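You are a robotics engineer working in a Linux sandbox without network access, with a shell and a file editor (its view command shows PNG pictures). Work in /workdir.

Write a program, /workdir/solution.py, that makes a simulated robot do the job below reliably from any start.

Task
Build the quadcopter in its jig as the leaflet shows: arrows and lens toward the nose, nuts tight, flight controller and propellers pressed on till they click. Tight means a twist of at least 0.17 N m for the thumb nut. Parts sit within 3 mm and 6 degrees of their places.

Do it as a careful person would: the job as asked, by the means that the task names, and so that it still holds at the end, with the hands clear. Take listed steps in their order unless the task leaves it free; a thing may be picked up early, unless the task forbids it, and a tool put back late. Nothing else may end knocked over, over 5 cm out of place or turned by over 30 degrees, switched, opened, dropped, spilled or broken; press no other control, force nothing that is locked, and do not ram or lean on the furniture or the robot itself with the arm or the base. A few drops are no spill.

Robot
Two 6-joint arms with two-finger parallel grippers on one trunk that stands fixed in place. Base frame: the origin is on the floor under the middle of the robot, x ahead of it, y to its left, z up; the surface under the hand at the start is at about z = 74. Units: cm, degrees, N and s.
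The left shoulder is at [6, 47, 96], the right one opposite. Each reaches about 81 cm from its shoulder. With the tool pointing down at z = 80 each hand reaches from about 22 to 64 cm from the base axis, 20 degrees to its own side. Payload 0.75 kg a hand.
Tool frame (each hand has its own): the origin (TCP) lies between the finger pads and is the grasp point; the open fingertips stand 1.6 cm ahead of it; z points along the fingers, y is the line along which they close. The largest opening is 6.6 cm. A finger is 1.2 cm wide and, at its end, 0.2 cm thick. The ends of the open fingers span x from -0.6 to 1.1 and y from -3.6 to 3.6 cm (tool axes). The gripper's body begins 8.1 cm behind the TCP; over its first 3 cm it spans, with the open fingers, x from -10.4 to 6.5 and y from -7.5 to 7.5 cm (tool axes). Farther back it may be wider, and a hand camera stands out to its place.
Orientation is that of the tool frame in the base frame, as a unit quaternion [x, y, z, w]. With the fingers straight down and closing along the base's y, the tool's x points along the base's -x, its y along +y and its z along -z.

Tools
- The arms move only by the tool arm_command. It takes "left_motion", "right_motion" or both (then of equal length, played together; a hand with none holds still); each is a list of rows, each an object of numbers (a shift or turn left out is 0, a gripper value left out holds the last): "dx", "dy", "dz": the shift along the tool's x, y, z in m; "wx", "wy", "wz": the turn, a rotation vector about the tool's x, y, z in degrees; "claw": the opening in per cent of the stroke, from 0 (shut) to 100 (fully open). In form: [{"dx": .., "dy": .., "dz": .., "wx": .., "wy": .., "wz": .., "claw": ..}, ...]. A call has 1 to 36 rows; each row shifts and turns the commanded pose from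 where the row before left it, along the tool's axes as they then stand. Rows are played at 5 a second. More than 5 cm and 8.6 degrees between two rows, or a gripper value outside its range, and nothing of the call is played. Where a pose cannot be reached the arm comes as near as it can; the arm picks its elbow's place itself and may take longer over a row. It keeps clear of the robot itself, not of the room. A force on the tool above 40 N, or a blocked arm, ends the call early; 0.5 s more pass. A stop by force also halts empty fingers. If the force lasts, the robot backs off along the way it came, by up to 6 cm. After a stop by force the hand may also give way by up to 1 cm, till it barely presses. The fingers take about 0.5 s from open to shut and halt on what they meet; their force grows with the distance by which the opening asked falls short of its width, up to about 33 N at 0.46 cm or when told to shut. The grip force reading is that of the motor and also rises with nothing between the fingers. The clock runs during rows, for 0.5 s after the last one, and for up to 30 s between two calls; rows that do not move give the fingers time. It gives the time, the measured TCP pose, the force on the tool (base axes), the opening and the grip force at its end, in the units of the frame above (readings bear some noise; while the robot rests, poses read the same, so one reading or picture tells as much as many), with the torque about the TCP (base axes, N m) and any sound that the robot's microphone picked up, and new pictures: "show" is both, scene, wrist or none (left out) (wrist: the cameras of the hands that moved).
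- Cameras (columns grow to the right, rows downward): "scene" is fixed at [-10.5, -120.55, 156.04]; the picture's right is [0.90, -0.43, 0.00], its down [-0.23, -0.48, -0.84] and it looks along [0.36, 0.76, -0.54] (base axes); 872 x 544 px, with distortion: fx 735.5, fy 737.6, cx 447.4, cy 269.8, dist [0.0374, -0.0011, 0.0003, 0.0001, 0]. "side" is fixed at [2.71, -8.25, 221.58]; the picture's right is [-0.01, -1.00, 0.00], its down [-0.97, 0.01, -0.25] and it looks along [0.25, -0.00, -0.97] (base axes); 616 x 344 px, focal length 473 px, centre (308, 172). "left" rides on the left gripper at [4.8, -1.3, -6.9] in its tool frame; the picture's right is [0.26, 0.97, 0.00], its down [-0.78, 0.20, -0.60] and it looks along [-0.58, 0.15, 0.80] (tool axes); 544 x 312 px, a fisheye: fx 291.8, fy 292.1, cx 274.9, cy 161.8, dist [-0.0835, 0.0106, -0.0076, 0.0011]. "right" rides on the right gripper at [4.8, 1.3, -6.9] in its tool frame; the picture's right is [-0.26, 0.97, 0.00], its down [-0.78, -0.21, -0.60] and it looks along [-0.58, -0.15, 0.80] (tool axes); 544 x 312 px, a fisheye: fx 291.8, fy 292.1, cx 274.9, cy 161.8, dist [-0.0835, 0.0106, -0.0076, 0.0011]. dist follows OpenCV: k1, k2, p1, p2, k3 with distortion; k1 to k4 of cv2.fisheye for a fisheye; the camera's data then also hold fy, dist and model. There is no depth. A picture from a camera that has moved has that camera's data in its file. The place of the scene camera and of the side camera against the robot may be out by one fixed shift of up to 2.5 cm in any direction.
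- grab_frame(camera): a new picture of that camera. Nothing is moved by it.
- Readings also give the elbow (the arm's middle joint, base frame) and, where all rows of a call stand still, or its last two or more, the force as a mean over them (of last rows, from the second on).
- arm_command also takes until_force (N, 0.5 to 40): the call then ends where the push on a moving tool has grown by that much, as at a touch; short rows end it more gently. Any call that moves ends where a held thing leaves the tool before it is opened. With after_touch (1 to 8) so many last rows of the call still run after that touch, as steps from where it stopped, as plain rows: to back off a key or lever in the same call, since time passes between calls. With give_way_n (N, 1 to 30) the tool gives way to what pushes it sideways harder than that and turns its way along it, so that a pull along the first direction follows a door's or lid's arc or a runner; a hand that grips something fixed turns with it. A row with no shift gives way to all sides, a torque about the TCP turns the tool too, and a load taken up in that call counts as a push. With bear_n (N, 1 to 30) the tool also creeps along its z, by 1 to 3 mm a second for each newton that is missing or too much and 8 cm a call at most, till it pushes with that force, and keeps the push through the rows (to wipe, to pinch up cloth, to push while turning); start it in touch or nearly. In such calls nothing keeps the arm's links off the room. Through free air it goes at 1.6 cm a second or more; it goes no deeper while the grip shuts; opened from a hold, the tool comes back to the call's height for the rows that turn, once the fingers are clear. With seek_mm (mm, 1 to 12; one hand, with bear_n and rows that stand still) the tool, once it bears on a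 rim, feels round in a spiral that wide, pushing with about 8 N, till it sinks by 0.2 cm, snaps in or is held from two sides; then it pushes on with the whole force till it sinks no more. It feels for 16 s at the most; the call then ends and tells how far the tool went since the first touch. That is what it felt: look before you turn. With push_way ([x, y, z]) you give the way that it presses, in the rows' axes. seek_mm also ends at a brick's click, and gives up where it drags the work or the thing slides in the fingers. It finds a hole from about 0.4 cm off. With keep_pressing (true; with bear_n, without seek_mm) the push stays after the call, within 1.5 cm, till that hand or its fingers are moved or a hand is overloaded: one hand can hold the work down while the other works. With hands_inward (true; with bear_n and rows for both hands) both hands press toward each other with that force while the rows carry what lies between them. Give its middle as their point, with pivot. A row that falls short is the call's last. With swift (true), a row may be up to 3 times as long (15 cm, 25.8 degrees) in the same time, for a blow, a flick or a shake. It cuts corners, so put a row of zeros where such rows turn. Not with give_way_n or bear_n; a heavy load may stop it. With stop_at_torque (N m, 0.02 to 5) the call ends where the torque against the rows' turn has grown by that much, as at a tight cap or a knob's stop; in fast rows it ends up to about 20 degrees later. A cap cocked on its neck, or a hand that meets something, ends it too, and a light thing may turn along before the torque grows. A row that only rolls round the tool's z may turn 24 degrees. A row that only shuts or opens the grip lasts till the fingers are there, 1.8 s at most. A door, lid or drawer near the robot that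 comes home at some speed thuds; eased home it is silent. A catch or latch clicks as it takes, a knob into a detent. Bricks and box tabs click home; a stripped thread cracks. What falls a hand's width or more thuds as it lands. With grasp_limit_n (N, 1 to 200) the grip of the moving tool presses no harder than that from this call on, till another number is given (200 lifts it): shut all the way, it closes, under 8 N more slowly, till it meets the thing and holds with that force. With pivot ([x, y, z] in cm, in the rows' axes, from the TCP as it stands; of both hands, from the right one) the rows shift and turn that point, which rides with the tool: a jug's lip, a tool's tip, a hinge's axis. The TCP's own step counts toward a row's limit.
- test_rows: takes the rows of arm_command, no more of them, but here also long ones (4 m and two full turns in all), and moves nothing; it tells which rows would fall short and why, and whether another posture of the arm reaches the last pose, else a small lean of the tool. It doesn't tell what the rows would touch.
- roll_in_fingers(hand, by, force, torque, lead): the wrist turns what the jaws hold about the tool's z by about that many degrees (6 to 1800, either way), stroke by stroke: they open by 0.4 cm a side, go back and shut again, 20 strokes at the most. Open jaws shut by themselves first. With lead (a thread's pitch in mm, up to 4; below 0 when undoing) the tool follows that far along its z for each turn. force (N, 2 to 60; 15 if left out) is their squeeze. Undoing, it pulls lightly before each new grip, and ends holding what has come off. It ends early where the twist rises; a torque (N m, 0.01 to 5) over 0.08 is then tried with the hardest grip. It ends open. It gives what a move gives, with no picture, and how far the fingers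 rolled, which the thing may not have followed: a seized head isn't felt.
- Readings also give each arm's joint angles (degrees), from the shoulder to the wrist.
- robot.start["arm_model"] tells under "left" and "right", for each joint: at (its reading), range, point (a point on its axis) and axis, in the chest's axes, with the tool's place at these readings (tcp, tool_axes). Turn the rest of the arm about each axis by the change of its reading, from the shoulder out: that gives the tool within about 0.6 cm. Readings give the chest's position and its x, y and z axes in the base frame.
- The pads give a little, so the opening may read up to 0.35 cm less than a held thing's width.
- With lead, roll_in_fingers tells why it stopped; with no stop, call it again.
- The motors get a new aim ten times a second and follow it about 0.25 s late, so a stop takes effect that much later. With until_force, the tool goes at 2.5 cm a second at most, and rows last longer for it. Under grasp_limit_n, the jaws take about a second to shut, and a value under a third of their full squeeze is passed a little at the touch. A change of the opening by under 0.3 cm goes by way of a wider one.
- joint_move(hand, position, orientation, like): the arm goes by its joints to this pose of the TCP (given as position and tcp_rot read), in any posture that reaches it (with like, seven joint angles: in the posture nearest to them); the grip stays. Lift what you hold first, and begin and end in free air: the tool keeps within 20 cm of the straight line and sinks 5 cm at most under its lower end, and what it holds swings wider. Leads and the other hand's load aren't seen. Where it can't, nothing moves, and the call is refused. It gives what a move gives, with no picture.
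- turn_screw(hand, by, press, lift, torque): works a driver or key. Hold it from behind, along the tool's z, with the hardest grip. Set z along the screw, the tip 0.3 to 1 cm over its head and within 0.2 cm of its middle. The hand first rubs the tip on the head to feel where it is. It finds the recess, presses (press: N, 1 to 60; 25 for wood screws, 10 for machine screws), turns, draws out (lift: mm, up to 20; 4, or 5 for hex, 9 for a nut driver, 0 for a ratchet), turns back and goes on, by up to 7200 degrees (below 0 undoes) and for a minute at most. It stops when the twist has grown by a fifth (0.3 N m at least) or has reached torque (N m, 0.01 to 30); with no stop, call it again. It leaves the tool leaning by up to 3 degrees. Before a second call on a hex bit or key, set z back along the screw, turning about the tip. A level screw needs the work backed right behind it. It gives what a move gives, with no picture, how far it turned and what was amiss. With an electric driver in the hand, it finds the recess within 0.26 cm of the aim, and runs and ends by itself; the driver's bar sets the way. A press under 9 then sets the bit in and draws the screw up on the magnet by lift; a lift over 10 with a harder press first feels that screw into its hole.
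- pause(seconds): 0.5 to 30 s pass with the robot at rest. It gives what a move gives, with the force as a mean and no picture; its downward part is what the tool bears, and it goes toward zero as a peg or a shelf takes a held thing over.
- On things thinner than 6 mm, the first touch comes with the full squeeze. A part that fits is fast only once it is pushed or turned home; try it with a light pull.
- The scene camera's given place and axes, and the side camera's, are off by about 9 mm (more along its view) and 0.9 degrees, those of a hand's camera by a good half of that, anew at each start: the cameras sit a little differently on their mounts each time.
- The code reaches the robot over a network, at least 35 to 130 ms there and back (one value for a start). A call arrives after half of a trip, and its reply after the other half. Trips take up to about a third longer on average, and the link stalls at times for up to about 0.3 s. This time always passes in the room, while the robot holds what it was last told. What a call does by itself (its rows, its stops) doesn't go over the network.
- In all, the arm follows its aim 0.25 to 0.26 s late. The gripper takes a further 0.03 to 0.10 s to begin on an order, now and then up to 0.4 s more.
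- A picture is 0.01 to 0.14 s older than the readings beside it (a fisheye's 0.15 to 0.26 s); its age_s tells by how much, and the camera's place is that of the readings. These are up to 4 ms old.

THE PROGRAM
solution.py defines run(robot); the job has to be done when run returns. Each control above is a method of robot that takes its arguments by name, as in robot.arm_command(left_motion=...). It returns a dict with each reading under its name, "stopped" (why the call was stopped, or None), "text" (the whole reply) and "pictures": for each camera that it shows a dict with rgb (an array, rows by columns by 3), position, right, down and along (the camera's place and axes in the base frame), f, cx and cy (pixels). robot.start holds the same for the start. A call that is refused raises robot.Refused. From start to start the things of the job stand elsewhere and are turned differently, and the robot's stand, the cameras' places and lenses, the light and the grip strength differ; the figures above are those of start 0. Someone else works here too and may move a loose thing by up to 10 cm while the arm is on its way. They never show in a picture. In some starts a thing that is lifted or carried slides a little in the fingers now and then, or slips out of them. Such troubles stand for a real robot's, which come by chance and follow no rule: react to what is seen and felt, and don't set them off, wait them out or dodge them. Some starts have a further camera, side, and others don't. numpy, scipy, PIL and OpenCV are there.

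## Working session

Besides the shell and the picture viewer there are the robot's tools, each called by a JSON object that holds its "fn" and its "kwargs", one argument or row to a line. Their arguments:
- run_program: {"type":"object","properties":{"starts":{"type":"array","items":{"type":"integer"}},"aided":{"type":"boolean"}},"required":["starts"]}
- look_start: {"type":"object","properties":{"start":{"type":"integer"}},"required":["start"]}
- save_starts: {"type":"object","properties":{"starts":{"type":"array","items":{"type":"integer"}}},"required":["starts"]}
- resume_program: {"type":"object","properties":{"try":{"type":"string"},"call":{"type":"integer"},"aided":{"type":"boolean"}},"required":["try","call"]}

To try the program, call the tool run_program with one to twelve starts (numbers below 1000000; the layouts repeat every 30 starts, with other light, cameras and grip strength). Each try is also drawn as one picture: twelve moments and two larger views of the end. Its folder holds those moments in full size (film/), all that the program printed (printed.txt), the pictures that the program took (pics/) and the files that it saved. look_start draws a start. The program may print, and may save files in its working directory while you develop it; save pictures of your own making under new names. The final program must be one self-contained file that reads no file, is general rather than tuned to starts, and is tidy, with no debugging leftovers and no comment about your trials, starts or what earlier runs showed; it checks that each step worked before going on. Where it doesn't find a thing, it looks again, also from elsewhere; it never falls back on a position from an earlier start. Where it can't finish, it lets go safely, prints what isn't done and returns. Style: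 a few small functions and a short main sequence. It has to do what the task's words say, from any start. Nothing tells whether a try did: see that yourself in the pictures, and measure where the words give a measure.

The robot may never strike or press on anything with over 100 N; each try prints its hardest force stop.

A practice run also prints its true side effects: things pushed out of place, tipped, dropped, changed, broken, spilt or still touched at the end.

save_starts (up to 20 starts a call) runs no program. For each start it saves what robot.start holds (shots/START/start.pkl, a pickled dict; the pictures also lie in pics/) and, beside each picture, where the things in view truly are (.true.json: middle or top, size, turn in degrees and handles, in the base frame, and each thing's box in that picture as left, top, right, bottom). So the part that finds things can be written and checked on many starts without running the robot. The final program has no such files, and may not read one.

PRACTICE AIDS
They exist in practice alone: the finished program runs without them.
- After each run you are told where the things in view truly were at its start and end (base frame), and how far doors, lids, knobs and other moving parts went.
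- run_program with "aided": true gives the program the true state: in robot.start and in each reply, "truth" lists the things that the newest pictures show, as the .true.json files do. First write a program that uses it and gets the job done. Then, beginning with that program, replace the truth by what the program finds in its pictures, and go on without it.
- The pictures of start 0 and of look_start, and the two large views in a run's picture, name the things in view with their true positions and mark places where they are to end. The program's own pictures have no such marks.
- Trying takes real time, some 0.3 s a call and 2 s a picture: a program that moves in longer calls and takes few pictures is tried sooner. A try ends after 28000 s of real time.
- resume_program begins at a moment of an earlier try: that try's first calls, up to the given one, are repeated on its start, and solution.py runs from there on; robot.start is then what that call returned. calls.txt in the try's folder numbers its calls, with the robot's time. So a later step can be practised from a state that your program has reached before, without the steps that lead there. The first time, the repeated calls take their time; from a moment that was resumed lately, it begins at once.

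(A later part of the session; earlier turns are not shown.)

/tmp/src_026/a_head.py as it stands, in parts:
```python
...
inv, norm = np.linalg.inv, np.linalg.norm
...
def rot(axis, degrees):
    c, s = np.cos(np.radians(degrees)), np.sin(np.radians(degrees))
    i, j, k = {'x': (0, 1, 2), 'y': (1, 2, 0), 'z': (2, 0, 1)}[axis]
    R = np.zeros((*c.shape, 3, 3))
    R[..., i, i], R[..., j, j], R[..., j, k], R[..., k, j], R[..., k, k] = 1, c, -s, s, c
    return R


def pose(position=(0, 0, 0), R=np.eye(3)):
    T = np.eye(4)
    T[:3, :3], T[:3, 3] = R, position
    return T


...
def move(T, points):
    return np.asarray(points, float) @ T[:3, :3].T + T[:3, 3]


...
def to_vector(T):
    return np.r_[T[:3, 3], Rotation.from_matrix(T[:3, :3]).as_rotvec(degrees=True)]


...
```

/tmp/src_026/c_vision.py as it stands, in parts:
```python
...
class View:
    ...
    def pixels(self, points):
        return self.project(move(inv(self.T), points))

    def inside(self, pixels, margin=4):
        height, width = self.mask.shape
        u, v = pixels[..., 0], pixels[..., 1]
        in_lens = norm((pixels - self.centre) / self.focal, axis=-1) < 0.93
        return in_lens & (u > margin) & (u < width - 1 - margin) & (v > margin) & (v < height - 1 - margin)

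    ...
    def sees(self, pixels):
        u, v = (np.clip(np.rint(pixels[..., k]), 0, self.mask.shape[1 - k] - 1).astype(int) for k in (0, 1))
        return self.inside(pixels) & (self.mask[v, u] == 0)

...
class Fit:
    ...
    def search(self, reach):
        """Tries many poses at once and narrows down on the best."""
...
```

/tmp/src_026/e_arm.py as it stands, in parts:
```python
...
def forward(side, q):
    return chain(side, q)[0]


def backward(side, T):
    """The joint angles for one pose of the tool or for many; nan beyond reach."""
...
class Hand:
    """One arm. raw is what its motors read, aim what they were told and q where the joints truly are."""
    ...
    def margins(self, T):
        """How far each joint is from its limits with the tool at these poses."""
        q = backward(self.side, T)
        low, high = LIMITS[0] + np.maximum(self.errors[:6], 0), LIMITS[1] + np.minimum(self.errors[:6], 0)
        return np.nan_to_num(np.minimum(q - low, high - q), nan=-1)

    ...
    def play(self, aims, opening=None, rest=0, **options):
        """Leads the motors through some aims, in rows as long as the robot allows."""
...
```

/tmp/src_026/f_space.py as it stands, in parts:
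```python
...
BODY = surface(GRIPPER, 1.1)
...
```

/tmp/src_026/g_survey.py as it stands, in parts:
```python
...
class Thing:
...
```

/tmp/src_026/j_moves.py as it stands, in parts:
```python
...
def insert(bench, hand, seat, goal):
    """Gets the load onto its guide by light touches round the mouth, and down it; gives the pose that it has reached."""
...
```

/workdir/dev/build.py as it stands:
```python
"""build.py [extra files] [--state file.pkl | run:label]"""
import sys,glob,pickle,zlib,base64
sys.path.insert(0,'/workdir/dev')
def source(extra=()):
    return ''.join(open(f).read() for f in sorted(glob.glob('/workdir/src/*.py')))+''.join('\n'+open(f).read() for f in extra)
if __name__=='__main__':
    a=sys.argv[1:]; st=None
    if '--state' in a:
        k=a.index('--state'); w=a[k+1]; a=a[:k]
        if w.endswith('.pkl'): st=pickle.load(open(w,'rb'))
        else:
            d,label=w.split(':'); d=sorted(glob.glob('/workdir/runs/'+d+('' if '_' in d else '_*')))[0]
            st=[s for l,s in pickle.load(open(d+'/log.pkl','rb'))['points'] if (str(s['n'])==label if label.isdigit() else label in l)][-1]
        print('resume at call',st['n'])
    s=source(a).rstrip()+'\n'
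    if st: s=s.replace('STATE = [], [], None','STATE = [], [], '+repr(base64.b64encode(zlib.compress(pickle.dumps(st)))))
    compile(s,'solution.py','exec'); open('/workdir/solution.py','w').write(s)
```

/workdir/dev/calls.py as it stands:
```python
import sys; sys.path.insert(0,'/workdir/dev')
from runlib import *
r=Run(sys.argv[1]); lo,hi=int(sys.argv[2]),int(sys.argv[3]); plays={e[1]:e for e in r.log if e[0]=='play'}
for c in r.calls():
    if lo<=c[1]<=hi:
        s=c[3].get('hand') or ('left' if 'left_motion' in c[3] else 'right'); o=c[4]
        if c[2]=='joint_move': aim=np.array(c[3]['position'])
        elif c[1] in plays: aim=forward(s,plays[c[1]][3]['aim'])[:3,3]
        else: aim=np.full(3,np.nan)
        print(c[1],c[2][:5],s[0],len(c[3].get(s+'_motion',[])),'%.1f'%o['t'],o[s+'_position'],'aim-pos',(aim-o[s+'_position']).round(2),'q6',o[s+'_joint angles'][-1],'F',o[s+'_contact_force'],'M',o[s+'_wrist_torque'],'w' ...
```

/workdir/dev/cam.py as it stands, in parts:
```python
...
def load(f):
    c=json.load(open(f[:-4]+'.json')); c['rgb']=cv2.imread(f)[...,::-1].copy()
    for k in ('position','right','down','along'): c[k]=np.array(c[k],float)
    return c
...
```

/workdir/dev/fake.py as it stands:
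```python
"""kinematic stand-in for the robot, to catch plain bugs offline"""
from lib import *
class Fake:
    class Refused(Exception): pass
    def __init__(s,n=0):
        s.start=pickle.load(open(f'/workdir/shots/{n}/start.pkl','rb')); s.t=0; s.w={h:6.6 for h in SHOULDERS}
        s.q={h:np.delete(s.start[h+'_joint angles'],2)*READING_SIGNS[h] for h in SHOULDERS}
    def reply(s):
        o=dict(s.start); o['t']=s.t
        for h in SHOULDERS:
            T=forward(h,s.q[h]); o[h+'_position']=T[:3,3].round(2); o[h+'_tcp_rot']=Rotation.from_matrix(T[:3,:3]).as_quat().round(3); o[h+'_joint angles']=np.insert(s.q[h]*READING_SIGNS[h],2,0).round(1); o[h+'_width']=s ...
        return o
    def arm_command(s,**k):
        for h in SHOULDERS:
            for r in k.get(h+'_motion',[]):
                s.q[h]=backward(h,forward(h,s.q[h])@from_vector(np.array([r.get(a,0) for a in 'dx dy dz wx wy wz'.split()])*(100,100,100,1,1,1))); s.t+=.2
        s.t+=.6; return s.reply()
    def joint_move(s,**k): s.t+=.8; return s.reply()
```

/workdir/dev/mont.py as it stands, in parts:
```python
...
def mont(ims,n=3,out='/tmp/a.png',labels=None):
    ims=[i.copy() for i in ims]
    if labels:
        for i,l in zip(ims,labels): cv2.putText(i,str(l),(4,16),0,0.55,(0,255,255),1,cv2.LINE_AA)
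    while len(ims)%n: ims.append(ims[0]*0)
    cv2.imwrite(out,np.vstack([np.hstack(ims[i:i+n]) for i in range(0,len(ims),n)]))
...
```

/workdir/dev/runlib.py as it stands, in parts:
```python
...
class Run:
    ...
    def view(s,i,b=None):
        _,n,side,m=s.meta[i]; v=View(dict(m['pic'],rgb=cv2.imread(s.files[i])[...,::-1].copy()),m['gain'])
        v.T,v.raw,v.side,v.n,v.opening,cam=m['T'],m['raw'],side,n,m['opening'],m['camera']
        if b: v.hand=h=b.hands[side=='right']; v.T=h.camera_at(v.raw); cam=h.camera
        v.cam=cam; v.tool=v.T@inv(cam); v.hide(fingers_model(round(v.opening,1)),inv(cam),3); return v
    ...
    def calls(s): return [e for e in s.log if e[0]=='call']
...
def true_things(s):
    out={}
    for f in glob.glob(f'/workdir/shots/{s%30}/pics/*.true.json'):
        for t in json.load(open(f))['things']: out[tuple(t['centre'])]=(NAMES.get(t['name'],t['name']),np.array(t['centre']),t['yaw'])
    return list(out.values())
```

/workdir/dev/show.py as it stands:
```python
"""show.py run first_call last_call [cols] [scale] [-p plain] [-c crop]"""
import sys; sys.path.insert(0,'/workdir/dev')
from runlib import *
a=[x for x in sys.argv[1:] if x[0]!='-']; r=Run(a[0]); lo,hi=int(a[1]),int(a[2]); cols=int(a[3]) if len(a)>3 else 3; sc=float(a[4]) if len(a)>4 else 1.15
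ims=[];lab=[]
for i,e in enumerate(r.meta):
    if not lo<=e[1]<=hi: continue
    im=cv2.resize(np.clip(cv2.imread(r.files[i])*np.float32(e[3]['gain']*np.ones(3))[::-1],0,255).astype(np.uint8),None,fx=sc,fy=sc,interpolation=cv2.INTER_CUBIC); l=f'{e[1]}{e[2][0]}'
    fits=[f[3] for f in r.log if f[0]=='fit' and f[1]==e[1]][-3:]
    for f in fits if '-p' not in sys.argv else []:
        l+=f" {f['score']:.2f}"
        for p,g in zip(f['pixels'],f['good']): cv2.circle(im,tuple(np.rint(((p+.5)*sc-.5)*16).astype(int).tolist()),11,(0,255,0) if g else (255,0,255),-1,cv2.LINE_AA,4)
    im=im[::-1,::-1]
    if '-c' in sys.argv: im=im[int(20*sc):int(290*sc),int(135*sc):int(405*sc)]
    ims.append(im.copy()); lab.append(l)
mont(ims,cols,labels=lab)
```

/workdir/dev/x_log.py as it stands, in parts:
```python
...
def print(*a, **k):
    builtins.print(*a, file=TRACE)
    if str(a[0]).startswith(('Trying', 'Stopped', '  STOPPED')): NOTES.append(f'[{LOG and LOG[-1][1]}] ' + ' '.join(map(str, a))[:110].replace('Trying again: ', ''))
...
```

View /workdir/runs/026_start34/film.png

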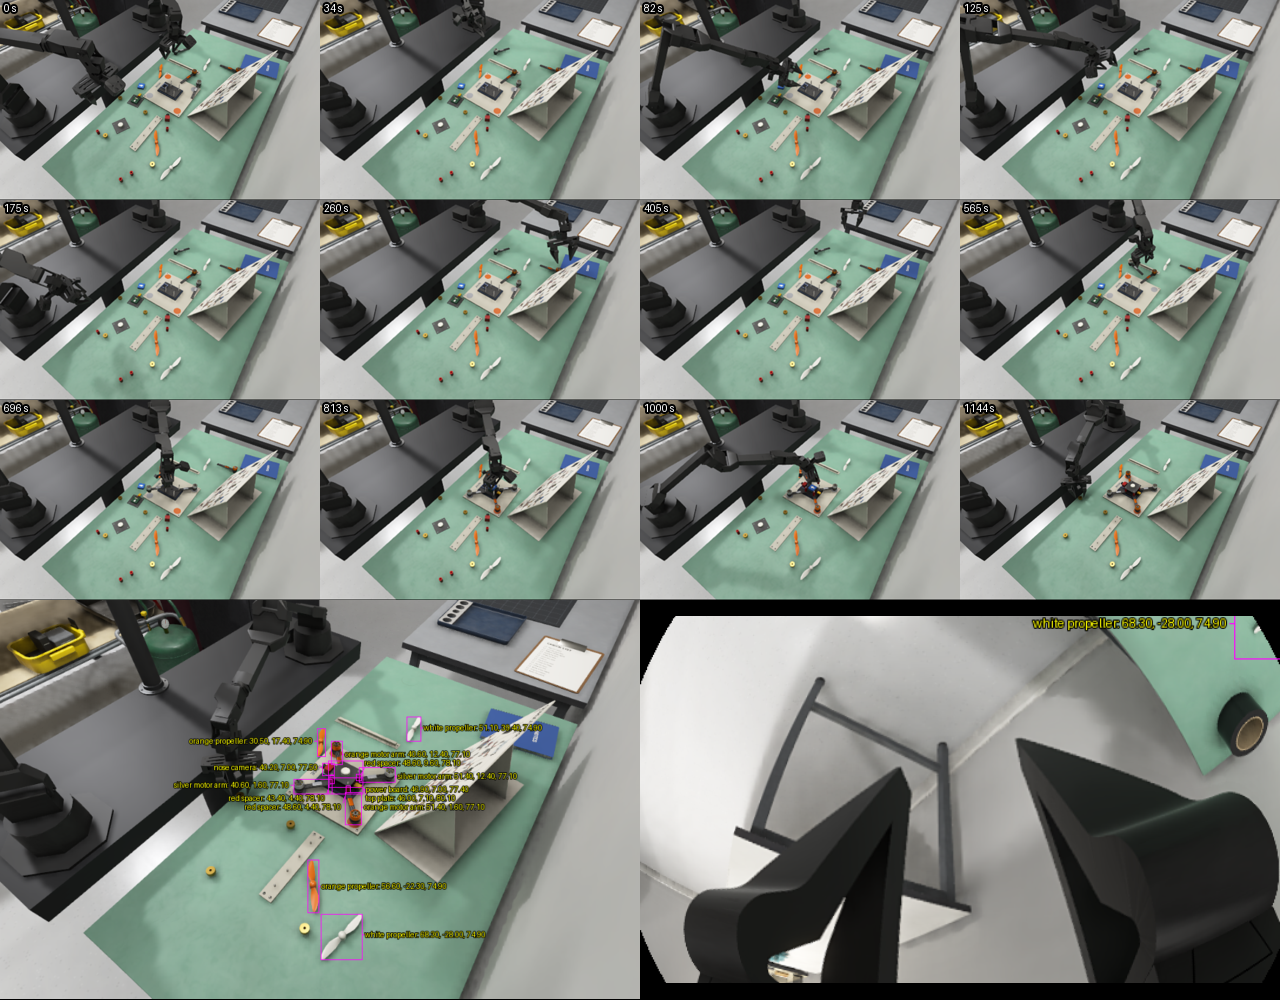

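```bash
cd /workdir && cat > dev/x_keep.py <<'E'

def run(robot):
    import pickle
    hand, out, rng = Hand(robot, 'left'), [], np.random.default_rng(1)
    hand.play([backward('left', pose((36, 12, 90), rot('z', -50) @ rot('y', 180)))])
    T0 = pose(hand.reply['left_position'], Rotation.from_quat(hand.reply['left_tcp_rot']).as_matrix())
    while len(out) < 130:
        R = rot('z', rng.uniform(-90, 30)) @ rot('y', 180 - rng.choice([0, 10, 20, 30, 45])) @ rot('z', rng.uniform(-180, 180))
        p = np.array([40, rng.uniform(-10, 35), rng.uniform(75.5, 81)])
        Ts = np.array([pose(p - (0.6 * k, 0, 0), R) for k in range(36)])
        ok = hand.margins(Ts).min(-1) > 2
        if not ok.all():
            continue
        steps = [to_vector(inv(a) @ b) / (100, 100, 100, 1, 1, 1) for a, b in itertools.pairwise([forward('left', hand.aim), *Ts])]
        rows = [dict(zip(('dx', 'dy', 'dz', 'wx', 'wy', 'wz'), s.round(7).tolist())) for s in steps]
        o = robot.test_rows(left_motion=rows)
        out.append((Ts, o['text']))
        if len(out) < 4: print(list(o), o['text'][:330])
    pickle.dump(out, open('keep.pkl', 'wb'))
E
python3 dev/build.py dev/x_keep.py
```

```text
(no output)
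```

{"fn": "run_program", "kwargs": {
  "starts": [0]
}}

```text
start 0: the program ran to its end; ended at 9 s after 131 calls; force stops 0; side effects: none; picture: runs/027_start0/film.png
truly, at the start (base frame, cm): orange motor arm middle [38.1, 34.8, 75.8], turned 149.0 degrees; silver motor arm middle [30.1, 16.3, 76.3], turned 80.0 degrees; orange motor arm middle [36.8, 18.7, 76.3], turned 94.0 degrees; silver motor arm middle [48.6, 27.8, 75.8], turned -101.0 degrees; power board middle [28.4, -36.1, 74.8], turned 180.0 degrees; nose camera middle [64.3, -47.7, 75.4], turned -128.0 degrees; red spacer middle [29.1, -14.6, 75.3], turned 91.0 degrees; red spacer middle [46.9, -24.5, 75.3], turned 97.0 degrees; red spacer middle [61.3, -4.8, 75.3], turned -32.0 degrees; red spacer middle [31.6, -46.4, 75.3], turned 108.0 degrees; top plate middle [47.4, -60.9, 74.7], turned 50.0 degrees; orange propeller middle [65.9, 20.4, 74.9], turned 138.0 degrees; white propeller middle [41.0, -26.8, 74.9], turned -26.0 degrees; orange propeller middle [54.6, -46.6, 74.9], turned 142.0 degrees; white propeller middle [41.7, 4.8, 74.9], turned 90.0 degrees; flight controller middle [33.2, -23.6, 74.6], turned 28.0 degrees
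truly, at the end (base frame, cm): orange motor arm middle [38.1, 34.8, 75.8], turned 149.0 degrees; silver motor arm middle [30.1, 16.3, 76.3], turned 80.0 degrees; orange motor arm middle [36.8, 18.7, 76.3], turned 94.0 degrees; silver motor arm middle [48.6, 27.8, 75.8], turned -101.0 degrees; power board middle [28.4, -36.1, 74.8], turned 180.0 degrees; nose camera middle [64.3, -47.7, 75.4], turned -128.0 degrees; red spacer middle [29.1, -14.6, 75.3], turned 91.0 degrees; red spacer middle [46.9, -24.5, 75.3], turned 97.0 degrees; red spacer middle [61.3, -4.8, 75.3], turned -32.0 degrees; red spacer middle [31.6, -46.4, 75.3], turned 108.0 degrees; top plate middle [47.4, -60.9, 74.7], turned 50.0 degrees; orange propeller middle [65.9, 20.4, 74.9], turned 138.0 degrees; white propeller middle [41.0, -26.8, 74.9], turned -26.0 degrees; orange propeller middle [54.6, -46.6, 74.9], turned 142.0 degrees; white propeller middle [41.7, 4.8, 74.9], turned 90.0 degrees; flight controller middle [33.2, -23.6, 74.6], turned 28.0 degrees
['stopped', 'text', 'left hand would fall short', 'pictures'] left hand would fall short: row 26, 27, 28, 29, 30, 31, 32, 33, 34, 35, 36 (row 26: the arm would meet the robot's body; short by 0.4 cm and 0.0 degrees; no clear posture reaches the last pose from here)
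['stopped', 'text', 'left hand would fall short', 'pictures'] left hand would fall short: row 30, 31, 32, 33, 34, 35, 36 (row 30: the arm would meet the robot's body; short by 0.5 cm and 0.0 degrees; no clear posture reaches the last pose from here)
['stopped', 'text', 'left hand would fall short', 'pictures'] left hand would fall short: row 28, 29, 30, 31, 32, 33, 34, 35, 36 (row 28: the arm would meet the robot's body; short by 0.4 cm and 0.0 degrees; no clear posture reaches the last pose from here)
```

```bash
cd /workdir && cat > /tmp/keep.py <<'E'
import sys; sys.path.insert(0,'/workdir/dev')
from runlib import *
D=pickle.load(open('/workdir/runs/027_start0/keep.pkl','rb')); TT=[]
for Ts,t in D:
    m=re.search(r'\(row (\d+): the arm would meet.*?short by (\S+) cm',t)
    if m and int(m.group(1))>1: TT.append(pose((float(m.group(2)),0,0))@Ts[int(m.group(1))-1])
TT=np.array(TT); print(len(TT),len(D))
for T in TT[np.argsort(-TT[:,0,3])][::6]: print(T[:3,3].round(1),'z',T[:3,2].round(2),'x',T[:3,0].round(2),'wrist',(T[:3,3]-20*T[:3,2]).round(1))
def dist(P,x0,z0): d=np.stack([P[:,0]-x0,P[:,2]-z0],-1); return (norm(np.maximum(d,0),axis=1)+np.minimum(d.max(1),0)).min()
best=[]
for x0 in np.arange(12,22,.5):
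    for z0 in np.arange(76,92,.5):
        d=np.array([dist(move(T,BODY[::3]),x0,z0) for T in TT]); best.append((d.std(),x0,z0,d.mean(),d.min(),d.max()))
for b in sorted(best)[:6]: print(np.round(b,2))
# simple model: spheres on the axis
best=[]
for x0 in np.arange(10,22,1.):
  for z0 in np.arange(76,92,1.):
    for back in (8,10,12,14):
      for off in (0,-2,-4):
        P=TT[:,:3,3]-back*TT[:,:3,2]+off*TT[:,:3,0]; d=norm(np.maximum(np.stack([P[:,0]-x0,P[:,2]-z0],-1),0),axis=1); best.append((d.std(),x0,z0,back,off,d.mean(),d.min(),d.max()))
for b in sorted(best)[:4]: print(np.round(b,2))
E
python3 /tmp/keep.py
```

```text
123 130
[33.8  6.5 76.9] z [ 0.7   0.07 -0.71] x [0.68 0.21 0.7 ] wrist [19.7  5.1 91. ]
[32.2 21.  78.3] z [ 0.5   0.01 -0.87] x [0.74 0.51 0.43] wrist [22.2 20.8 95.6]
[29.7 -1.5 77.7] z [ 0.69  0.14 -0.71] x [-0.27  0.96 -0.07] wrist [15.8 -4.4 91.8]
[28.2 20.  77.2] z [ 0.3   0.17 -0.94] x [0.64 0.7  0.33] wrist [22.3 16.6 96. ]
[27.3 13.4 76.5] z [ 0.28 -0.2  -0.94] x [ 0.49  0.87 -0.04] wrist [21.8 17.4 95.3]
[26.1 25.  77. ] z [ 0.16 -0.07 -0.98] x [-0.21 -0.98  0.04] wrist [23.  26.5 96.7]
[25.4 -4.  77.7] z [ 0.3  -0.4  -0.87] x [-0.72  0.5  -0.48] wrist [19.5  4.1 95. ]
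[25.2 -1.4 79.9] z [ 0.34 -0.05 -0.94] x [0.35 0.93 0.08] wrist [18.4 -0.4 98.7]
[24.6 -3.8 79.6] z [ 0.5   0.01 -0.87] x [ 0.77 -0.46  0.44] wrist [14.6 -3.9 96.9]
[24.2 22.6 78.5] z [ 0.15  0.08 -0.98] x [0.74 0.66 0.17] wrist [21.1 21.  98.2]
[24.1 -7.2 79. ] z [ 0.04 -0.5  -0.87] x [-0.32  0.81 -0.48] wrist [23.3  2.8 96.3]
[24.   6.3 79.7] z [ 0.17 -0.05 -0.98] x [-0.42  0.9  -0.12] wrist [20.7  7.4 99.4]
[23.7  6.2 78.5] z [ 0. -0. -1.] x [0.28 0.96 0.  ] wrist [23.7  6.2 98.5]
[23.3 11.7 76.5] z [ 0.17 -0.03 -0.98] x [ 0.88 -0.44  0.17] wrist [19.9 12.3 96.2]
[23.1  2.6 78.2] z [ 0.14 -0.31 -0.94] x [0.91 0.41 0.  ] wrist [20.3  8.8 97. ]
[22.9  9.5 80.4] z [ 0. -0. -1.] x [-0.26  0.97 -0.  ] wrist [ 22.9   9.5 100.4]
[22.2 20.4 75.8] z [ 0.  0. -1.] x [0.93 0.37 0.  ] wrist [22.2 20.4 95.8]
[21.8 29.3 77.8] z [ 0. -0. -1.] x [-0.96  0.28 -0.  ] wrist [21.8 29.3 97.8]
[20.9 27.2 75.8] z [ 0.  0. -1.] x [0.99 0.15 0.  ] wrist [20.9 27.2 95.8]
[20.5  0.9 80.4] z [ 0.12 -0.13 -0.98] x [-0.98 -0.17 -0.1 ] wrist [ 18.1   3.5 100.1]
[19.5 -4.5 80.8] z [ 0.16 -0.07 -0.98] x [-0.99 -0.03 -0.16] wrist [ 16.3  -3.  100.5]
[ 0.99 18.   88.   -2.01 -5.04  0.66]
[ 0.99 18.5  88.5  -2.51 -5.54  0.16]
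[ 0.99 19.   89.   -3.01 -6.04 -0.34]
[ 0.99 19.5  89.5  -3.51 -6.54 -0.84]
[ 0.99 20.5  90.5  -4.51 -7.54 -1.84]
[ 0.99 21.   91.   -5.01 -8.04 -2.34]
[ 1.21 21.   91.   14.    0.    1.95  0.    4.66]
[ 1.22 12.   76.   10.    0.   15.84 12.67 19.04]
[ 1.22 13.   76.   10.    0.   15.2  11.97 18.21]
[ 1.23 13.   77.   10.    0.   14.45 11.26 17.65]
```

```bash
cd /workdir && grep -v "lower\|miss \[\|attempt" runs/026_start35/trace.txt | cut -c1-130 | awk '/ready 1/{f=1} f' | head -26; grep "mount\|MISHAP\|relay\|picked" runs/026_start35/trace.txt | cut -c1-110 | head -24; python3 dev/show.py 026_start35 236 262 3 0.9
```

```text
[178] t=298 ready 1
  mount orange arm [28.1 24.6] 1.4 left 0 [ -2.6   2.6   2.1   0.    0.  135. ]
    see orange arm 0.45 277 [-0.11 -0.81 -0.4  -4.49  0.37 -1.36]
    see orange arm 0.47 373 [-0.24 -0.01 -0.77 -2.24 -5.73 -0.39]
    see orange arm 0.44 476 [-0.19 -0.03 -0.23 -2.99 -2.7   0.06]
    opening 1.31 held [-0.22 -0.1  -0.22 -3.12 -2.56 -0.03]
    load [0.23, 0.43, 0.4] 367 [ 0.    0.03  0.03 -0.23 -0.    0.05]
[189] t=313 picked orange arm
    load [0.26, 0.25, 0.25] 273 [-0. -0.  0.  0. -0. -0.]
    jig 0.8 795 [ 0.05  0.01  0.03  0.08  0.11 -0.04]
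    load [0.25, 0.26, 0.3] 271 [-0. -0.  0.  0. -0. -0.]
    jig 0.79 803 [ 0.03  0.   -0.    0.05  0.16  0.03]
    load [0.24, 0.25, 0.28] 269 [-0. -0.  0.  0. -0. -0.]
    jig 0.76 809 [ 0.04 -0.01  0.02  0.07  0.12 -0.06]
   mouth lies deeper by 0.1
    load [0.12, 0.27, 0.25] 273 [ 0.02 -0.03  0.05  0.14 -0.84 -0.3 ]
    jig 0.77 786 [ 0.07  0.    0.03  0.14  0.14 -0.01]
    load [0.11, 0.28, 0.35] 267 [ 0.01 -0.03  0.05  0.13 -0.61 -0.32]
    jig 0.75 802 [ 0.05 -0.01  0.    0.14  0.14  0.01]
    load [0.12, 0.29, 0.19] 263 [ 0.01 -0.03  0.06  0.1  -0.52 -0.34]
    jig 0.73 808 [ 0.05 -0.02  0.02  0.13  0.14 -0.04]
   mouth lies deeper by 0.26
    load [0.06, 0.25, 0.24] 274 [-0.01 -0.04  0.04  0.04 -1.55 -0.77]
    jig 0.73 783 [ 0.05 -0.02  0.03  0.18  0.14 -0.02]
    load [0.11, 0.29, 0.26] 268 [-0.01 -0.03  0.06 -0.05 -2.71 -0.46]
    jig 0.71 805 [ 0.05 -0.02  0.05  0.17  0.16  0.04]
  mount silver arm [40.5 49.9] 0.0 left 0 [ 2.6  2.6  2.1  0.   0.  45. ]
[155] t=274 picked silver arm
  mount orange arm [28.1 24.6] 1.4 left 0 [ -2.6   2.6   2.1   0.    0.  135. ]
[189] t=313 picked orange arm
[410] t=502 MISHAP the orange arm does not go on
  mount orange arm [29.9 11.9] 2.5 left 0 [ -2.6   2.6   2.1   0.    0.  135. ]
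[434] t=527 picked orange arm
[604] t=670 MISHAP the orange arm does not go on
  mount orange arm [29.9 11.9] 2.4 left 0 [ -2.6   2.6   2.1   0.    0.  135. ]
[628] t=694 picked orange arm
[796] t=836 MISHAP the orange arm does not go on
  mount orange arm [30. 12.] 1.1 left 0 [ -2.6   2.6   2.1   0.    0.  135. ]
[820] t=861 picked orange arm
[991] t=1004 MISHAP the orange arm does not go on
  mount orange arm [30.1 13.7] 2.3 left 7 [ -2.6   2.6   2.1   0.    0.  135. ]
[1120] t=1180 MISHAP a orange arm was missed
  mount orange arm [32.2 14. ] 3.6 left 13 [ -2.6   2.6   2.1   0.    0.  135. ]
[1148] t=1211 MISHAP a orange arm was missed
  mount orange arm [46.6 32.5] 5.1 left 19 [  2.6  -2.6   2.1   0.    0.  -45. ]
[1343] t=1493 picked orange arm
  mount silver arm [36.8 29.6] 2.0 left 0 [  -2.6   -2.6    2.1   -0.    -0.  -135. ]
[1376] t=1529 picked silver arm
[1400] t=1556 MISHAP no orange arm is to be seen
[1566] t=1779 MISHAP no orange arm is to be seen
```

View /tmp/a.png

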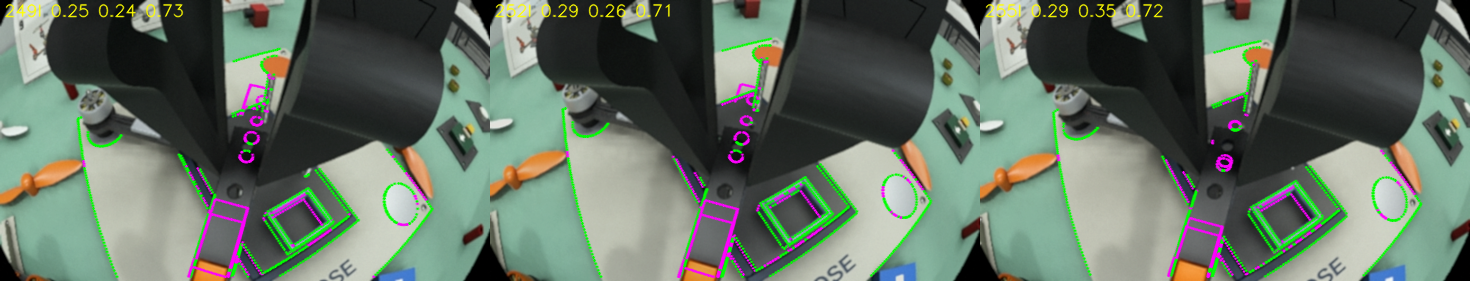

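```bash
cd /workdir && python3 dev/show.py 026_start35 179 190 2 1.2; python3 - <<'E'
import sys; sys.path.insert(0,'/workdir/dev')
from runlib import *
# survey error against the truth, and first-look scores
for d in sorted(glob.glob('runs/026*')):
    r=Run(d[5:]); s=r.points[0][1]; out=[]
    for t in s['things']:
        if 'arm' in t['name']:
            th=Thing(t['name'],t['T']); n,p,y=min((x for x in true_things(r.start) if x[0]==t['name']),key=lambda x:norm(x[1]-th.middle),default=(0,th.middle,0))
            out.append(f"{(inv(t['T'])[:3,:3]@(th.middle-p)).round(1).tolist()} {t['merit'][0]:.2f}")
    print(r.start,*out)
E
```

```text
31 [0.3, -0.4, -0.1] 0.47 [0.5, -0.3, -0.0] 0.46 [0.2, 0.5, -0.1] 0.35 [0.1, 0.2, 0.3] 0.30
32 [-0.4, -0.8, 0.1] 0.56 [-0.7, 0.4, 0.1] 0.52 [0.8, -0.0, -0.0] 0.35 [0.1, 0.3, -0.9] 0.12
33 [0.1, 0.1, 0.2] 0.39 [0.2, -0.2, 0.1] 0.30 [-0.3, 1.1, -0.2] 0.30 [-0.2, -0.2, -0.2] 0.14
34 [0.2, -1.1, -0.0] 0.64 [-1.0, 0.5, 0.3] 0.30
35 [-0.1, 0.1, -0.0] 0.48 [0.4, -0.5, 0.6] 0.39 [-0.1, 0.0, 0.1] 0.21 [-0.7, 0.9, 0.8] 0.17
39 [0.1, 0.5, -0.0] 0.53 [0.4, -0.3, -0.2] 0.50 [0.6, -0.1, -0.3] 0.22 [-0.1, -0.7, -0.1] 0.21
43 [0.2, -0.2, -0.2] 0.45 [-0.9, -0.0, 0.4] 0.33 [0.1, 0.2, -0.3] 0.22 [-0.1, 0.2, 0.1] 0.19
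50 [-0.1, 0.8, 0.1] 0.27
52 [-0.8, 0.1, 0.0] 0.50 [0.6, -0.4, -0.2] 0.33 [-0.5, -0.3, 0.2] 0.32 [0.6, 0.2, -0.0] 0.15
55 [-0.1, 0.3, 0.1] 0.49 [-0.0, 0.4, 0.1] 0.46 [0.2, 0.3, 0.1] 0.32 [-0.2, -0.2, -0.2] 0.21
57 [-0.3, -0.5, -0.0] 0.42 [0.7, -0.4, -0.1] 0.25 [-0.1, -0.5, -0.0] 0.23
59 [-0.1, 0.2, 0.2] 0.44 [0.1, -0.3, 0.1] 0.34 [-0.0, -0.3, 0.1] 0.32
```

View /tmp/a.png

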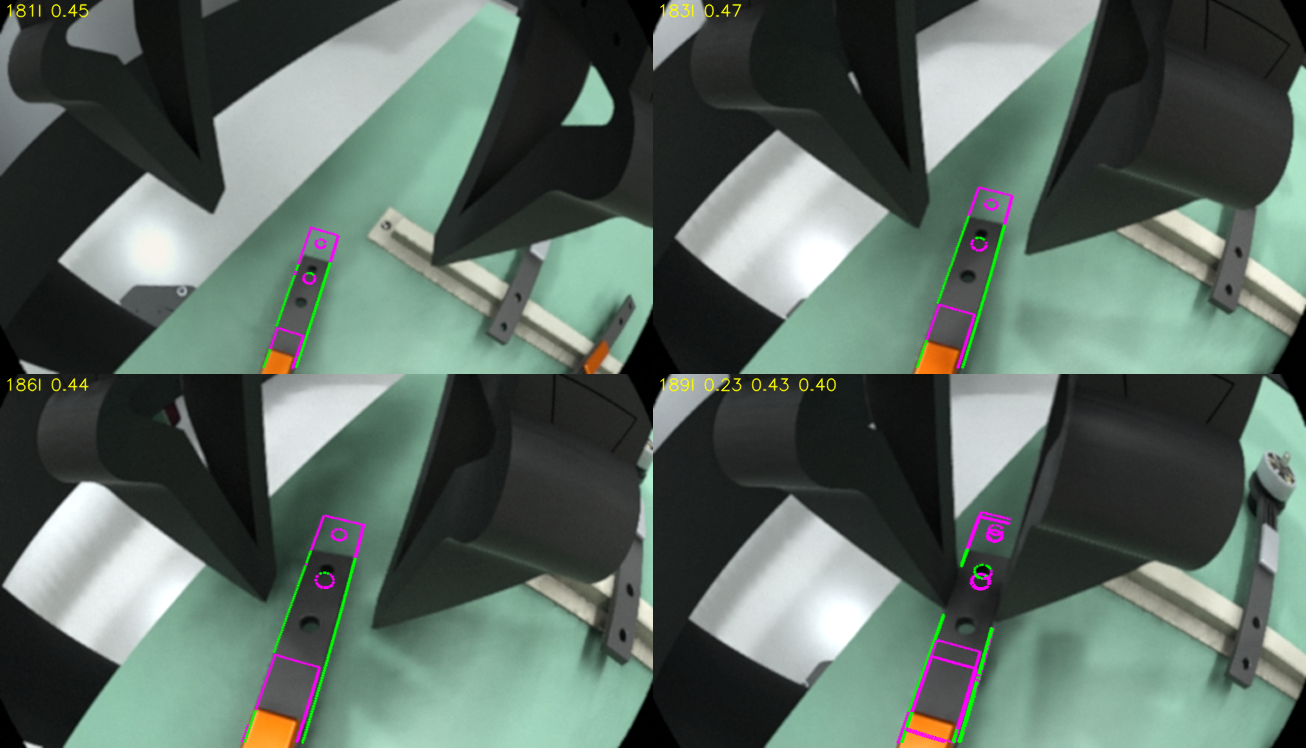

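```bash
cd /workdir && grep -v "lower\|miss \[\|attempt\|stroke z\|    jig" runs/026_start39/trace.txt | cut -c1-130 | awk '/ready 12/{f=1} f' | head -34; python3 dev/show.py 026_start39 998 1060 4 0.68
```

```text
[996] t=1398 ready 12
  mount nut [37.5 -0. ] 0.0 left 0 [-2.6  2.6  5.7  0.   0.  -0. ]
    see nut 0.32 132 [-0. -0. -0.  0. -0.  0.]
Trying again: a nut is not where it was
[1001] t=1412 MISHAP a nut is not where it was
   found [('nut', 0.21, [37.4, -0.1, 74.6])] missing []
[1024] t=1444 ready 12
  mount nut [37.5 -0.1] 1.2 left 0 [-2.6  2.6  5.7  0.   0.  -0. ]
    see nut 0.34 130 [ 0. -0.  0. -0.  0. -0.]
Trying again: a nut is not where it was
[1029] t=1457 MISHAP a nut is not where it was
   found [('nut', 0.2, [37.5, -0.1, 74.6])] missing []
[1052] t=1488 ready 12
  mount nut [37.6 -0.1] 0.1 left 0 [-2.6  2.6  5.7  0.   0.  -0. ]
    see nut 0.39 128 [-0.01  0.19 -0.01 -0.02 -0.05 -0.  ]
    see nut 0.33 173 [ 0.  0.  0. -0.  0.  0.]
Trying again: a nut is not under the fingers
[1059] t=1503 MISHAP a nut is not under the fingers
   found [('nut', 0.19, [37.4, -0.1, 74.7])] missing []
[1079] t=1532 ready 12
  mount nut [37.4 -0.1] 2.3 left 13 [ 2.6  2.6  5.7  0.   0.  -0. ]
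    see nut 0.29 130 [-0. -0.  0.  0.  0. -0.]
Trying again: a nut is not where it was
[1084] t=1545 MISHAP a nut is not where it was
   found [('nut', 0.2, [37.4, -0.1, 74.6])] missing []
   found [('orange propeller', 0.68, [66.1, 36.9, 75.1]), ('white propeller', 0.65, [57.7, 50.6, 74.8]), ('orange propeller', 0.62
[1208] t=1715 ready 12
  mount nut [37.4 -0.1] 1.8 left 0 [-2.6  2.6  5.7  0.   0.  -0. ]
    see nut 0.4 131 [ 0.03  0.13  0.01 -0.    0.01 -0.  ]
    see nut 0.33 172 [-0.  0.  0.  0.  0.  0.]
Trying again: a nut is not under the fingers
[1213] t=1728 MISHAP a nut is not under the fingers
   found [('nut', 0.22, [37.4, -0.0, 74.6])] missing []
[1236] t=1759 ready 12
```

View /tmp/a.png

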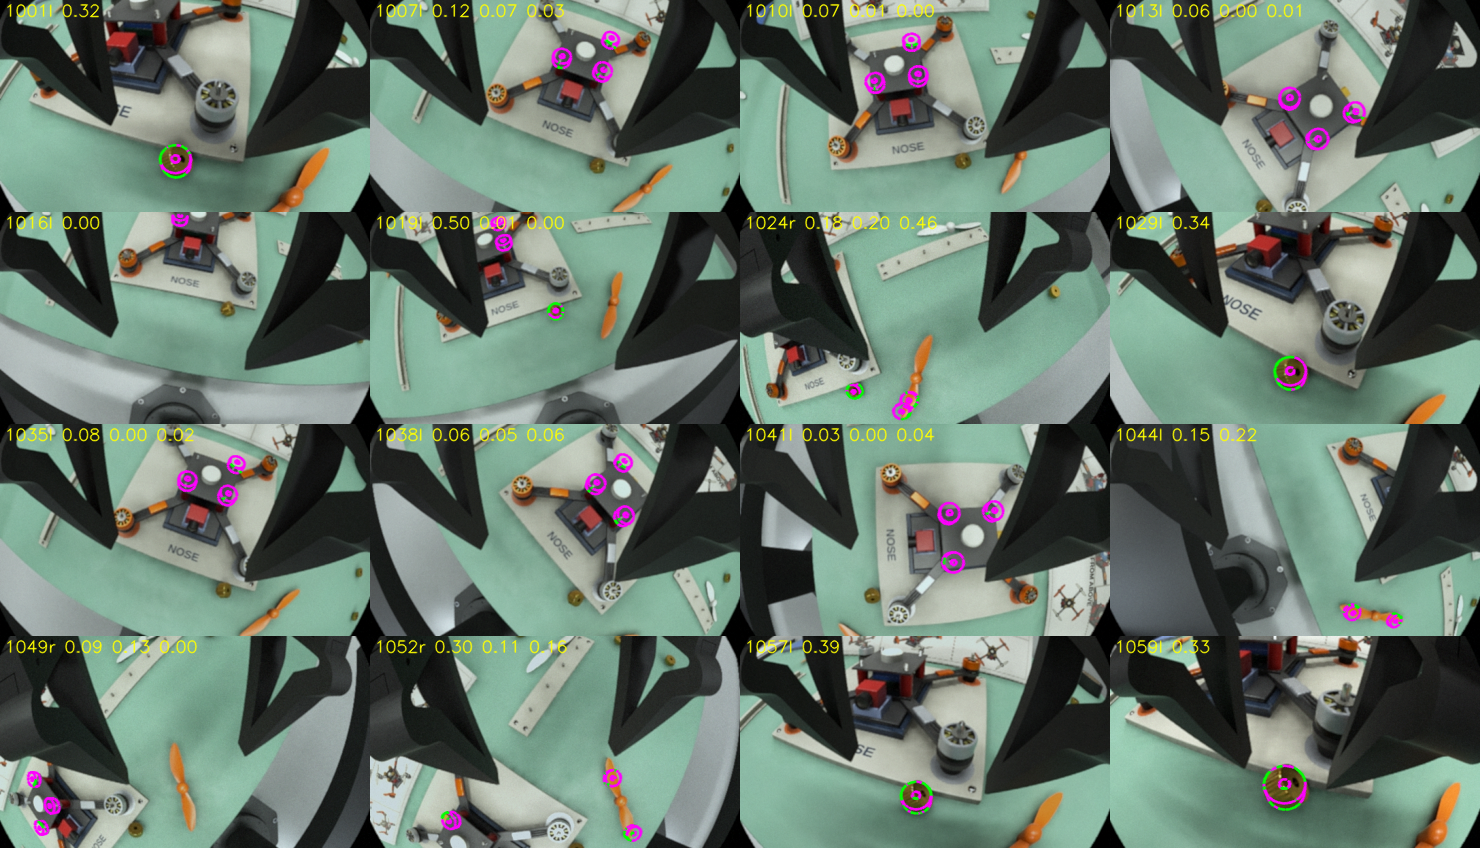

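```bash
cd /workdir && cat > dev/track.py <<'E'
"""track.py run x y z first last [n] [half]: crops round a point in the pictures that show it"""
import sys; sys.path.insert(0,'/workdir/dev')
from runlib import *
a=sys.argv; r=Run(a[1]); P=np.array(list(map(float,a[2:5]))); lo,hi=int(a[5]),int(a[6]); n=int(a[7]) if len(a)>7 else 16; half=float(a[8]) if len(a)>8 else 3
c=[]
for i,e in enumerate(r.meta):
    if lo<=e[1]<=hi and norm(e[3]['T'][:3,3]-P)<45:
        v=r.view(i); p=v.pixels(P)
        if v.sees(p) and v.inside(p,15): c.append((i,p,norm(v.T[:3,3]-P)))
ims=[];lab=[]
for k in np.unique(np.linspace(0,len(c)-1,n).astype(int)):
    i,p,d=c[k]; v=r.view(i); w=int(2*half*292/d)
    ims.append(cv2.resize(cv2.getRectSubPix(np.clip(v.rgb,0,255).astype(np.uint8)[...,::-1].copy(),(w,w),tuple(p.tolist())),(170,170),interpolation=cv2.INTER_CUBIC)[::-1,::-1].copy()); lab.append(str(v.n))
mont(ims,8,labels=lab)
E
python3 dev/track.py 026_start39 37.5 0 75 0 1060 24; grep "mount\|MISHAP\|relay\|ready" runs/026_start39/trace.txt | cut -c1-100 | head -32; grep found runs/026_start39/trace.txt | sed -n 2p | grep -o "('nut[^)]*)"
```

```text
[200] t=334 ready 0
  mount orange arm [42.9 15.5] 0.9 left 0 [ -2.6   2.6   2.1   0.    0.  135. ]
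[247] t=407 ready 1
  mount orange arm [52.1 31.1] 5.3 left 13 [  2.6  -2.6   2.1   0.    0.  -45. ]
[280] t=442 ready 2
  relay silver arm [30.5 28. ] 11.1 left 0 [34.   0.  74.3  5.3 -5.3 89.9]
[300] t=468 ready 2
  mount silver arm [33.7 -0.4] 6.0 right 19 [  -2.6   -2.6    2.1   -0.    -0.  -135. ]
[335] t=515 ready 3
  relay silver arm [45.5 48.9] 11.1 left 0 [34.   0.  74.3  5.3 -5.3 89.9]
[363] t=562 ready 3
  mount silver arm [34.  -0.2] 10.2 right 43 [ 2.6  2.6  2.1  0.   0.  45. ]
[377] t=583 MISHAP a silver arm slipped out
[378] t=584 MISHAP stopped (right hand): the held thing left the tool; the commanded pose is now the
[398] t=614 ready 3
  mount silver arm [34.3 -0.3] 15.0 right 43 [ 2.6  2.6  2.1  0.   0.  45. ]
[403] t=626 MISHAP the silver arm needs another grip
[406] t=630 ready 3
  relay silver arm [34.2 -0. ] 19.6 left 0 [34.   6.  74.3  5.3 -5.3 89.9]
[430] t=664 ready 3
  mount silver arm [34.1  5.8] 14.2 right 43 [ 2.6  2.6  2.1  0.   0.  45. ]
[435] t=676 MISHAP the silver arm needs another grip
[539] t=816 ready 3
  relay silver arm [34.1  5.8] 14.5 left 0 [34.  14.  74.3  5.3 -5.3 89.9]
[562] t=854 ready 3
  mount silver arm [33.6 13.9] 14.5 right 43 [ 2.6  2.6  2.1  0.   0.  45. ]
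[600] t=900 ready 4
  relay power board [ 44.  -22.5] 5.2 right 7 [34.  6. 74.  0.  0. 90.]
[625] t=932 ready 4
  mount power board [34.   6.1] 1.2 left 7 [ 0.   0.   2.6  0.   0.  -0. ]
[660] t=977 ready 5
  relay flight controller [ 34.1 -29.9] 2.3 right 0 [  34.    4.   74.   -0.   -0. -165.]
('nut', 0.48, [48.4, -34.0, 74.5])
('nut', 0.45, [38.0, -36.3, 74.5])
('nut', 0.37, [65.2, -25.9, 74.5])
```

View /tmp/a.png

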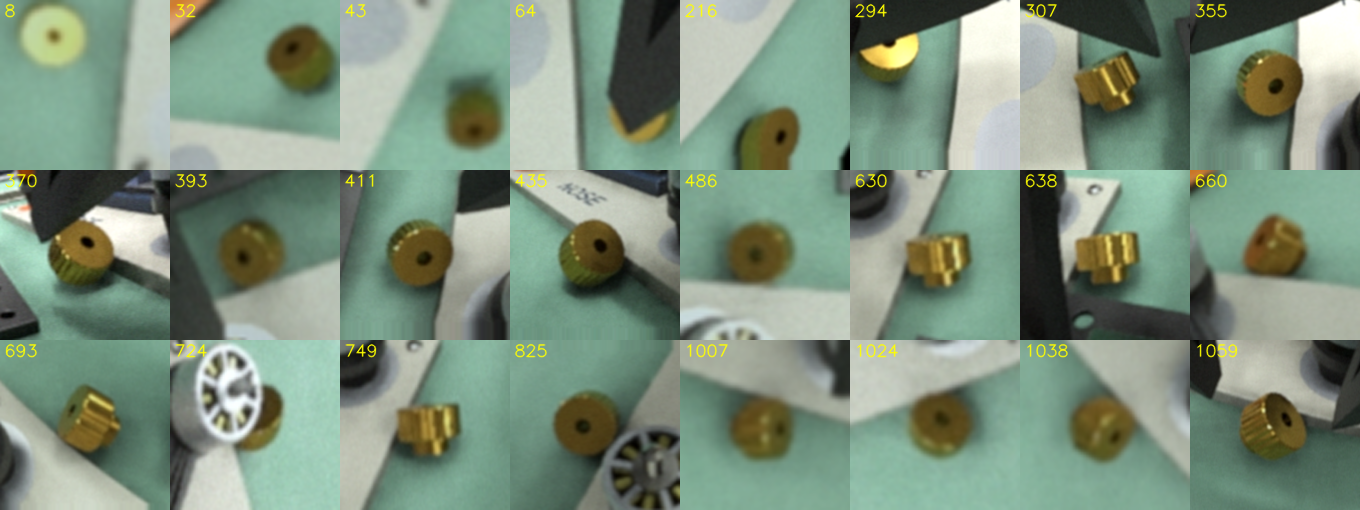

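```bash
cd /workdir && grep -v "lower\|miss \[\|stroke z\|    jig" runs/026_start52/trace.txt | cut -c1-130 | awk '/ready 16/{f=1} f' | grep -v "attempt.*depth -\?0.0\|attempt.*depth -0.1" | grep "mount\|relay\|HEARD\|check\|attempt\|deeper\|MISHAP\|ready" | head -60; python3 dev/track.py 026_start52 42 11 79.5 1990 2502 16 5
```

```text
[2108] t=2563 ready 16
  mount orange propeller [67.1 37. ] 2.2 left 13 [-9.   9.   4.6  0.   0.  45. ]
   mouth lies deeper by -0.27
    HEARD snap
   attempt 0 offset [0.  0.7] depth 0.96
   check orange propeller 0.8 234 [-0.02 -0.03  0.15  0.2  -0.23 -0.45]
[2138] t=2595 ready 17
  mount white propeller [35.3 11.6] 3.3 left 19 [  9.    9.    4.6   0.    0.  135. ]
    HEARD pop
   mouth lies deeper by -0.12
   mouth lies deeper by -0.18
   mouth lies deeper by -0.18
   mouth lies deeper by -0.17
   attempt 31 offset [ 0.9 -1.6] depth 0.43
   mouth lies deeper by -0.1
   attempt 36 offset [-0. -2.] depth 0.44
   mouth lies deeper by -0.63
   attempt 43 offset [-1.9  0.9] depth -0.2
[2313] t=2751 MISHAP the white propeller does not go on
[2323] t=2781 ready 17
  mount white propeller [34.9 12.2] 4.4 left 19 [  9.    9.    4.6   0.    0.  135. ]
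   mouth lies deeper by -0.18
    HEARD snap
   attempt 4 offset [-0.6  0.1] depth 0.97
   check white propeller 0.83 177 [ 0.07  0.04  0.21 -0.72  0.48 -0.02]
[2361] t=2821 ready 18
  mount orange propeller [ 62.3 -30.3] 4.6 right 24 [ 9.  -9.   4.6  0.   0.  45. ]
   mouth lies deeper by -0.12
   attempt 7 offset [ 0.  -1.7] depth 0.88
    HEARD snap
   check orange propeller 0.72 191 [-0.01  0.02  0.06 -0.15 -0.42  0.57]
[2414] t=2876 ready 19
  relay white propeller [ 51.7 -20.2] 4.8 right 0 [ 34.   0.  74.  -0.  -0. -90.]
[2436] t=2914 ready 19
  mount white propeller [34.   0.1] 0.0 right 0 [ -9.   -9.    4.6   0.    0.  -45. ]
   mouth lies deeper by -0.28
   mouth lies deeper by -0.27
    HEARD snap
   attempt 9 offset [-1.4 -0. ] depth 0.93
   check white propeller 0.83 179 [ 0.08 -0.01  0.18  0.24 -0.18  1.16]
```

View /tmp/a.png

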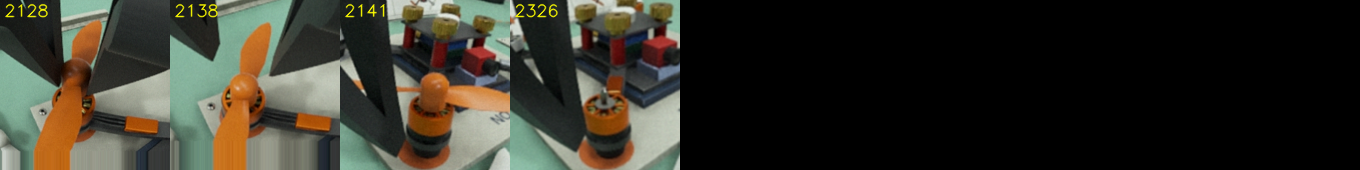

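```bash
cd /workdir && python3 dev/calls.py 026_start52 2142 2153 | cut -c1-170; python3 dev/show.py 026_start52 2141 2160 4 0.68; python3 - <<'E'
import sys; sys.path.insert(0,'/workdir/dev')
from runlib import *
import collections
for d in sorted(glob.glob('runs/026*')):
    r=Run(d[5:]); print(r.start,[(c[1],c[4]['heard']) for c in r.calls() if c[4].get('heard') and c[4]['heard'] not in ('snap','click')])
E
```

```text
2142 arm_c l 5 2601.5 [35.69, 11.49, 78.29] aim-pos [ 0.4  -0.73  0.65] q6 -43.4 F [-3.5, 3.5, 2.3] M [0.09, 0.09, 0.01] w 3.31  
2143 arm_c l 1 2602.3 [35.7, 11.47, 78.29] aim-pos [ 0.39 -0.71  0.65] q6 -43.4 F [-2.6, 3.2, 2.4] M [0.06, 0.1, -0.01] w 3.31  
2144 joint l 0 2603.5 [35.41, 11.22, 77.62] aim-pos [-0.04 -0.21  0.33] q6 -25.5 F [1.5, 0.6, 2.9] M [0.05, 0.07, -0.07] w 3.31  
2145 joint l 0 2604.3 [35.33, 11.31, 76.74] aim-pos [ 0.37 -0.04  0.31] q6 -27.0 F [0.3, -1.8, 3.1] M [0.1, 0.09, 0.01] w 3.31  
2146 arm_c l 1 2605.1 [35.3, 11.37, 76.61] aim-pos [ 0.4  -0.1   0.44] q6 -27.0 F [-0.4, -0.6, 3.3] M [0.08, 0.09, 0.04] w 3.31  
2147 arm_c l 2 2606.3 [35.42, 11.39, 76.61] aim-pos [ 0.28 -0.12  0.44] q6 -26.7 F [1.1, -1.8, 2.7] M [0.07, 0.09, -0.02] w 1.51  
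2148 arm_c l 3 2607.5 [35.46, 11.48, 79.04] aim-pos [ 0.8  -0.72  1.86] q6 -24.6 F [0.1, -0.8, -4.5] M [-0.09, -0.05, -0.03] w 1.51  
2149 arm_c l 1 2608.2 [35.48, 11.48, 79.06] aim-pos [ 0.78 -0.72  1.84] q6 -24.6 F [0.6, -0.6, -4.1] M [-0.08, -0.05, -0.03] w 1.51  
2150 arm_c l 15 2612.6 [59.7, 10.84, 83.25] aim-pos [ 0.37 -0.71  1.48] q6 -13.6 F [-10.3, 7.4, -0.6] M [0.03, 0.09, -0.01] w 1.51 pop 
2151 joint l 0 2613.4 [59.77, 10.73, 83.33] aim-pos [ 0.3 -0.6  1.4] q6 -13.7 F [-10.9, 6.5, 0.9] M [0.02, -0.05, 0.03] w 1.51  
2152 arm_c l 1 2614.1 [59.77, 10.72, 83.33] aim-pos [ 0.3  -0.59  1.4 ] q6 -13.7 F [-8.4, 5.5, 1.6] M [0.08, 0.02, 0.08] w 1.51  
2153 joint l 0 2615.3 [59.78, 10.72, 83.27] aim-pos [ 0.48 -0.36  2.96] q6 -14.0 F [13.1, -9.6, -2.4] M [0.07, 0.04, 0.05] w 1.51  
31 []
32 [(625, 'pop'), (2030, 'pop')]
33 [(1086, 'thud')]
34 [(725, 'pop')]
35 []
39 []
43 [(1964, 'pop')]
50 []
52 [(2150, 'pop')]
55 [(1705, 'pop')]
57 [(743, 'pop'), (2061, 'pop'), (2150, 'pop'), (2222, 'pop')]
59 []
```

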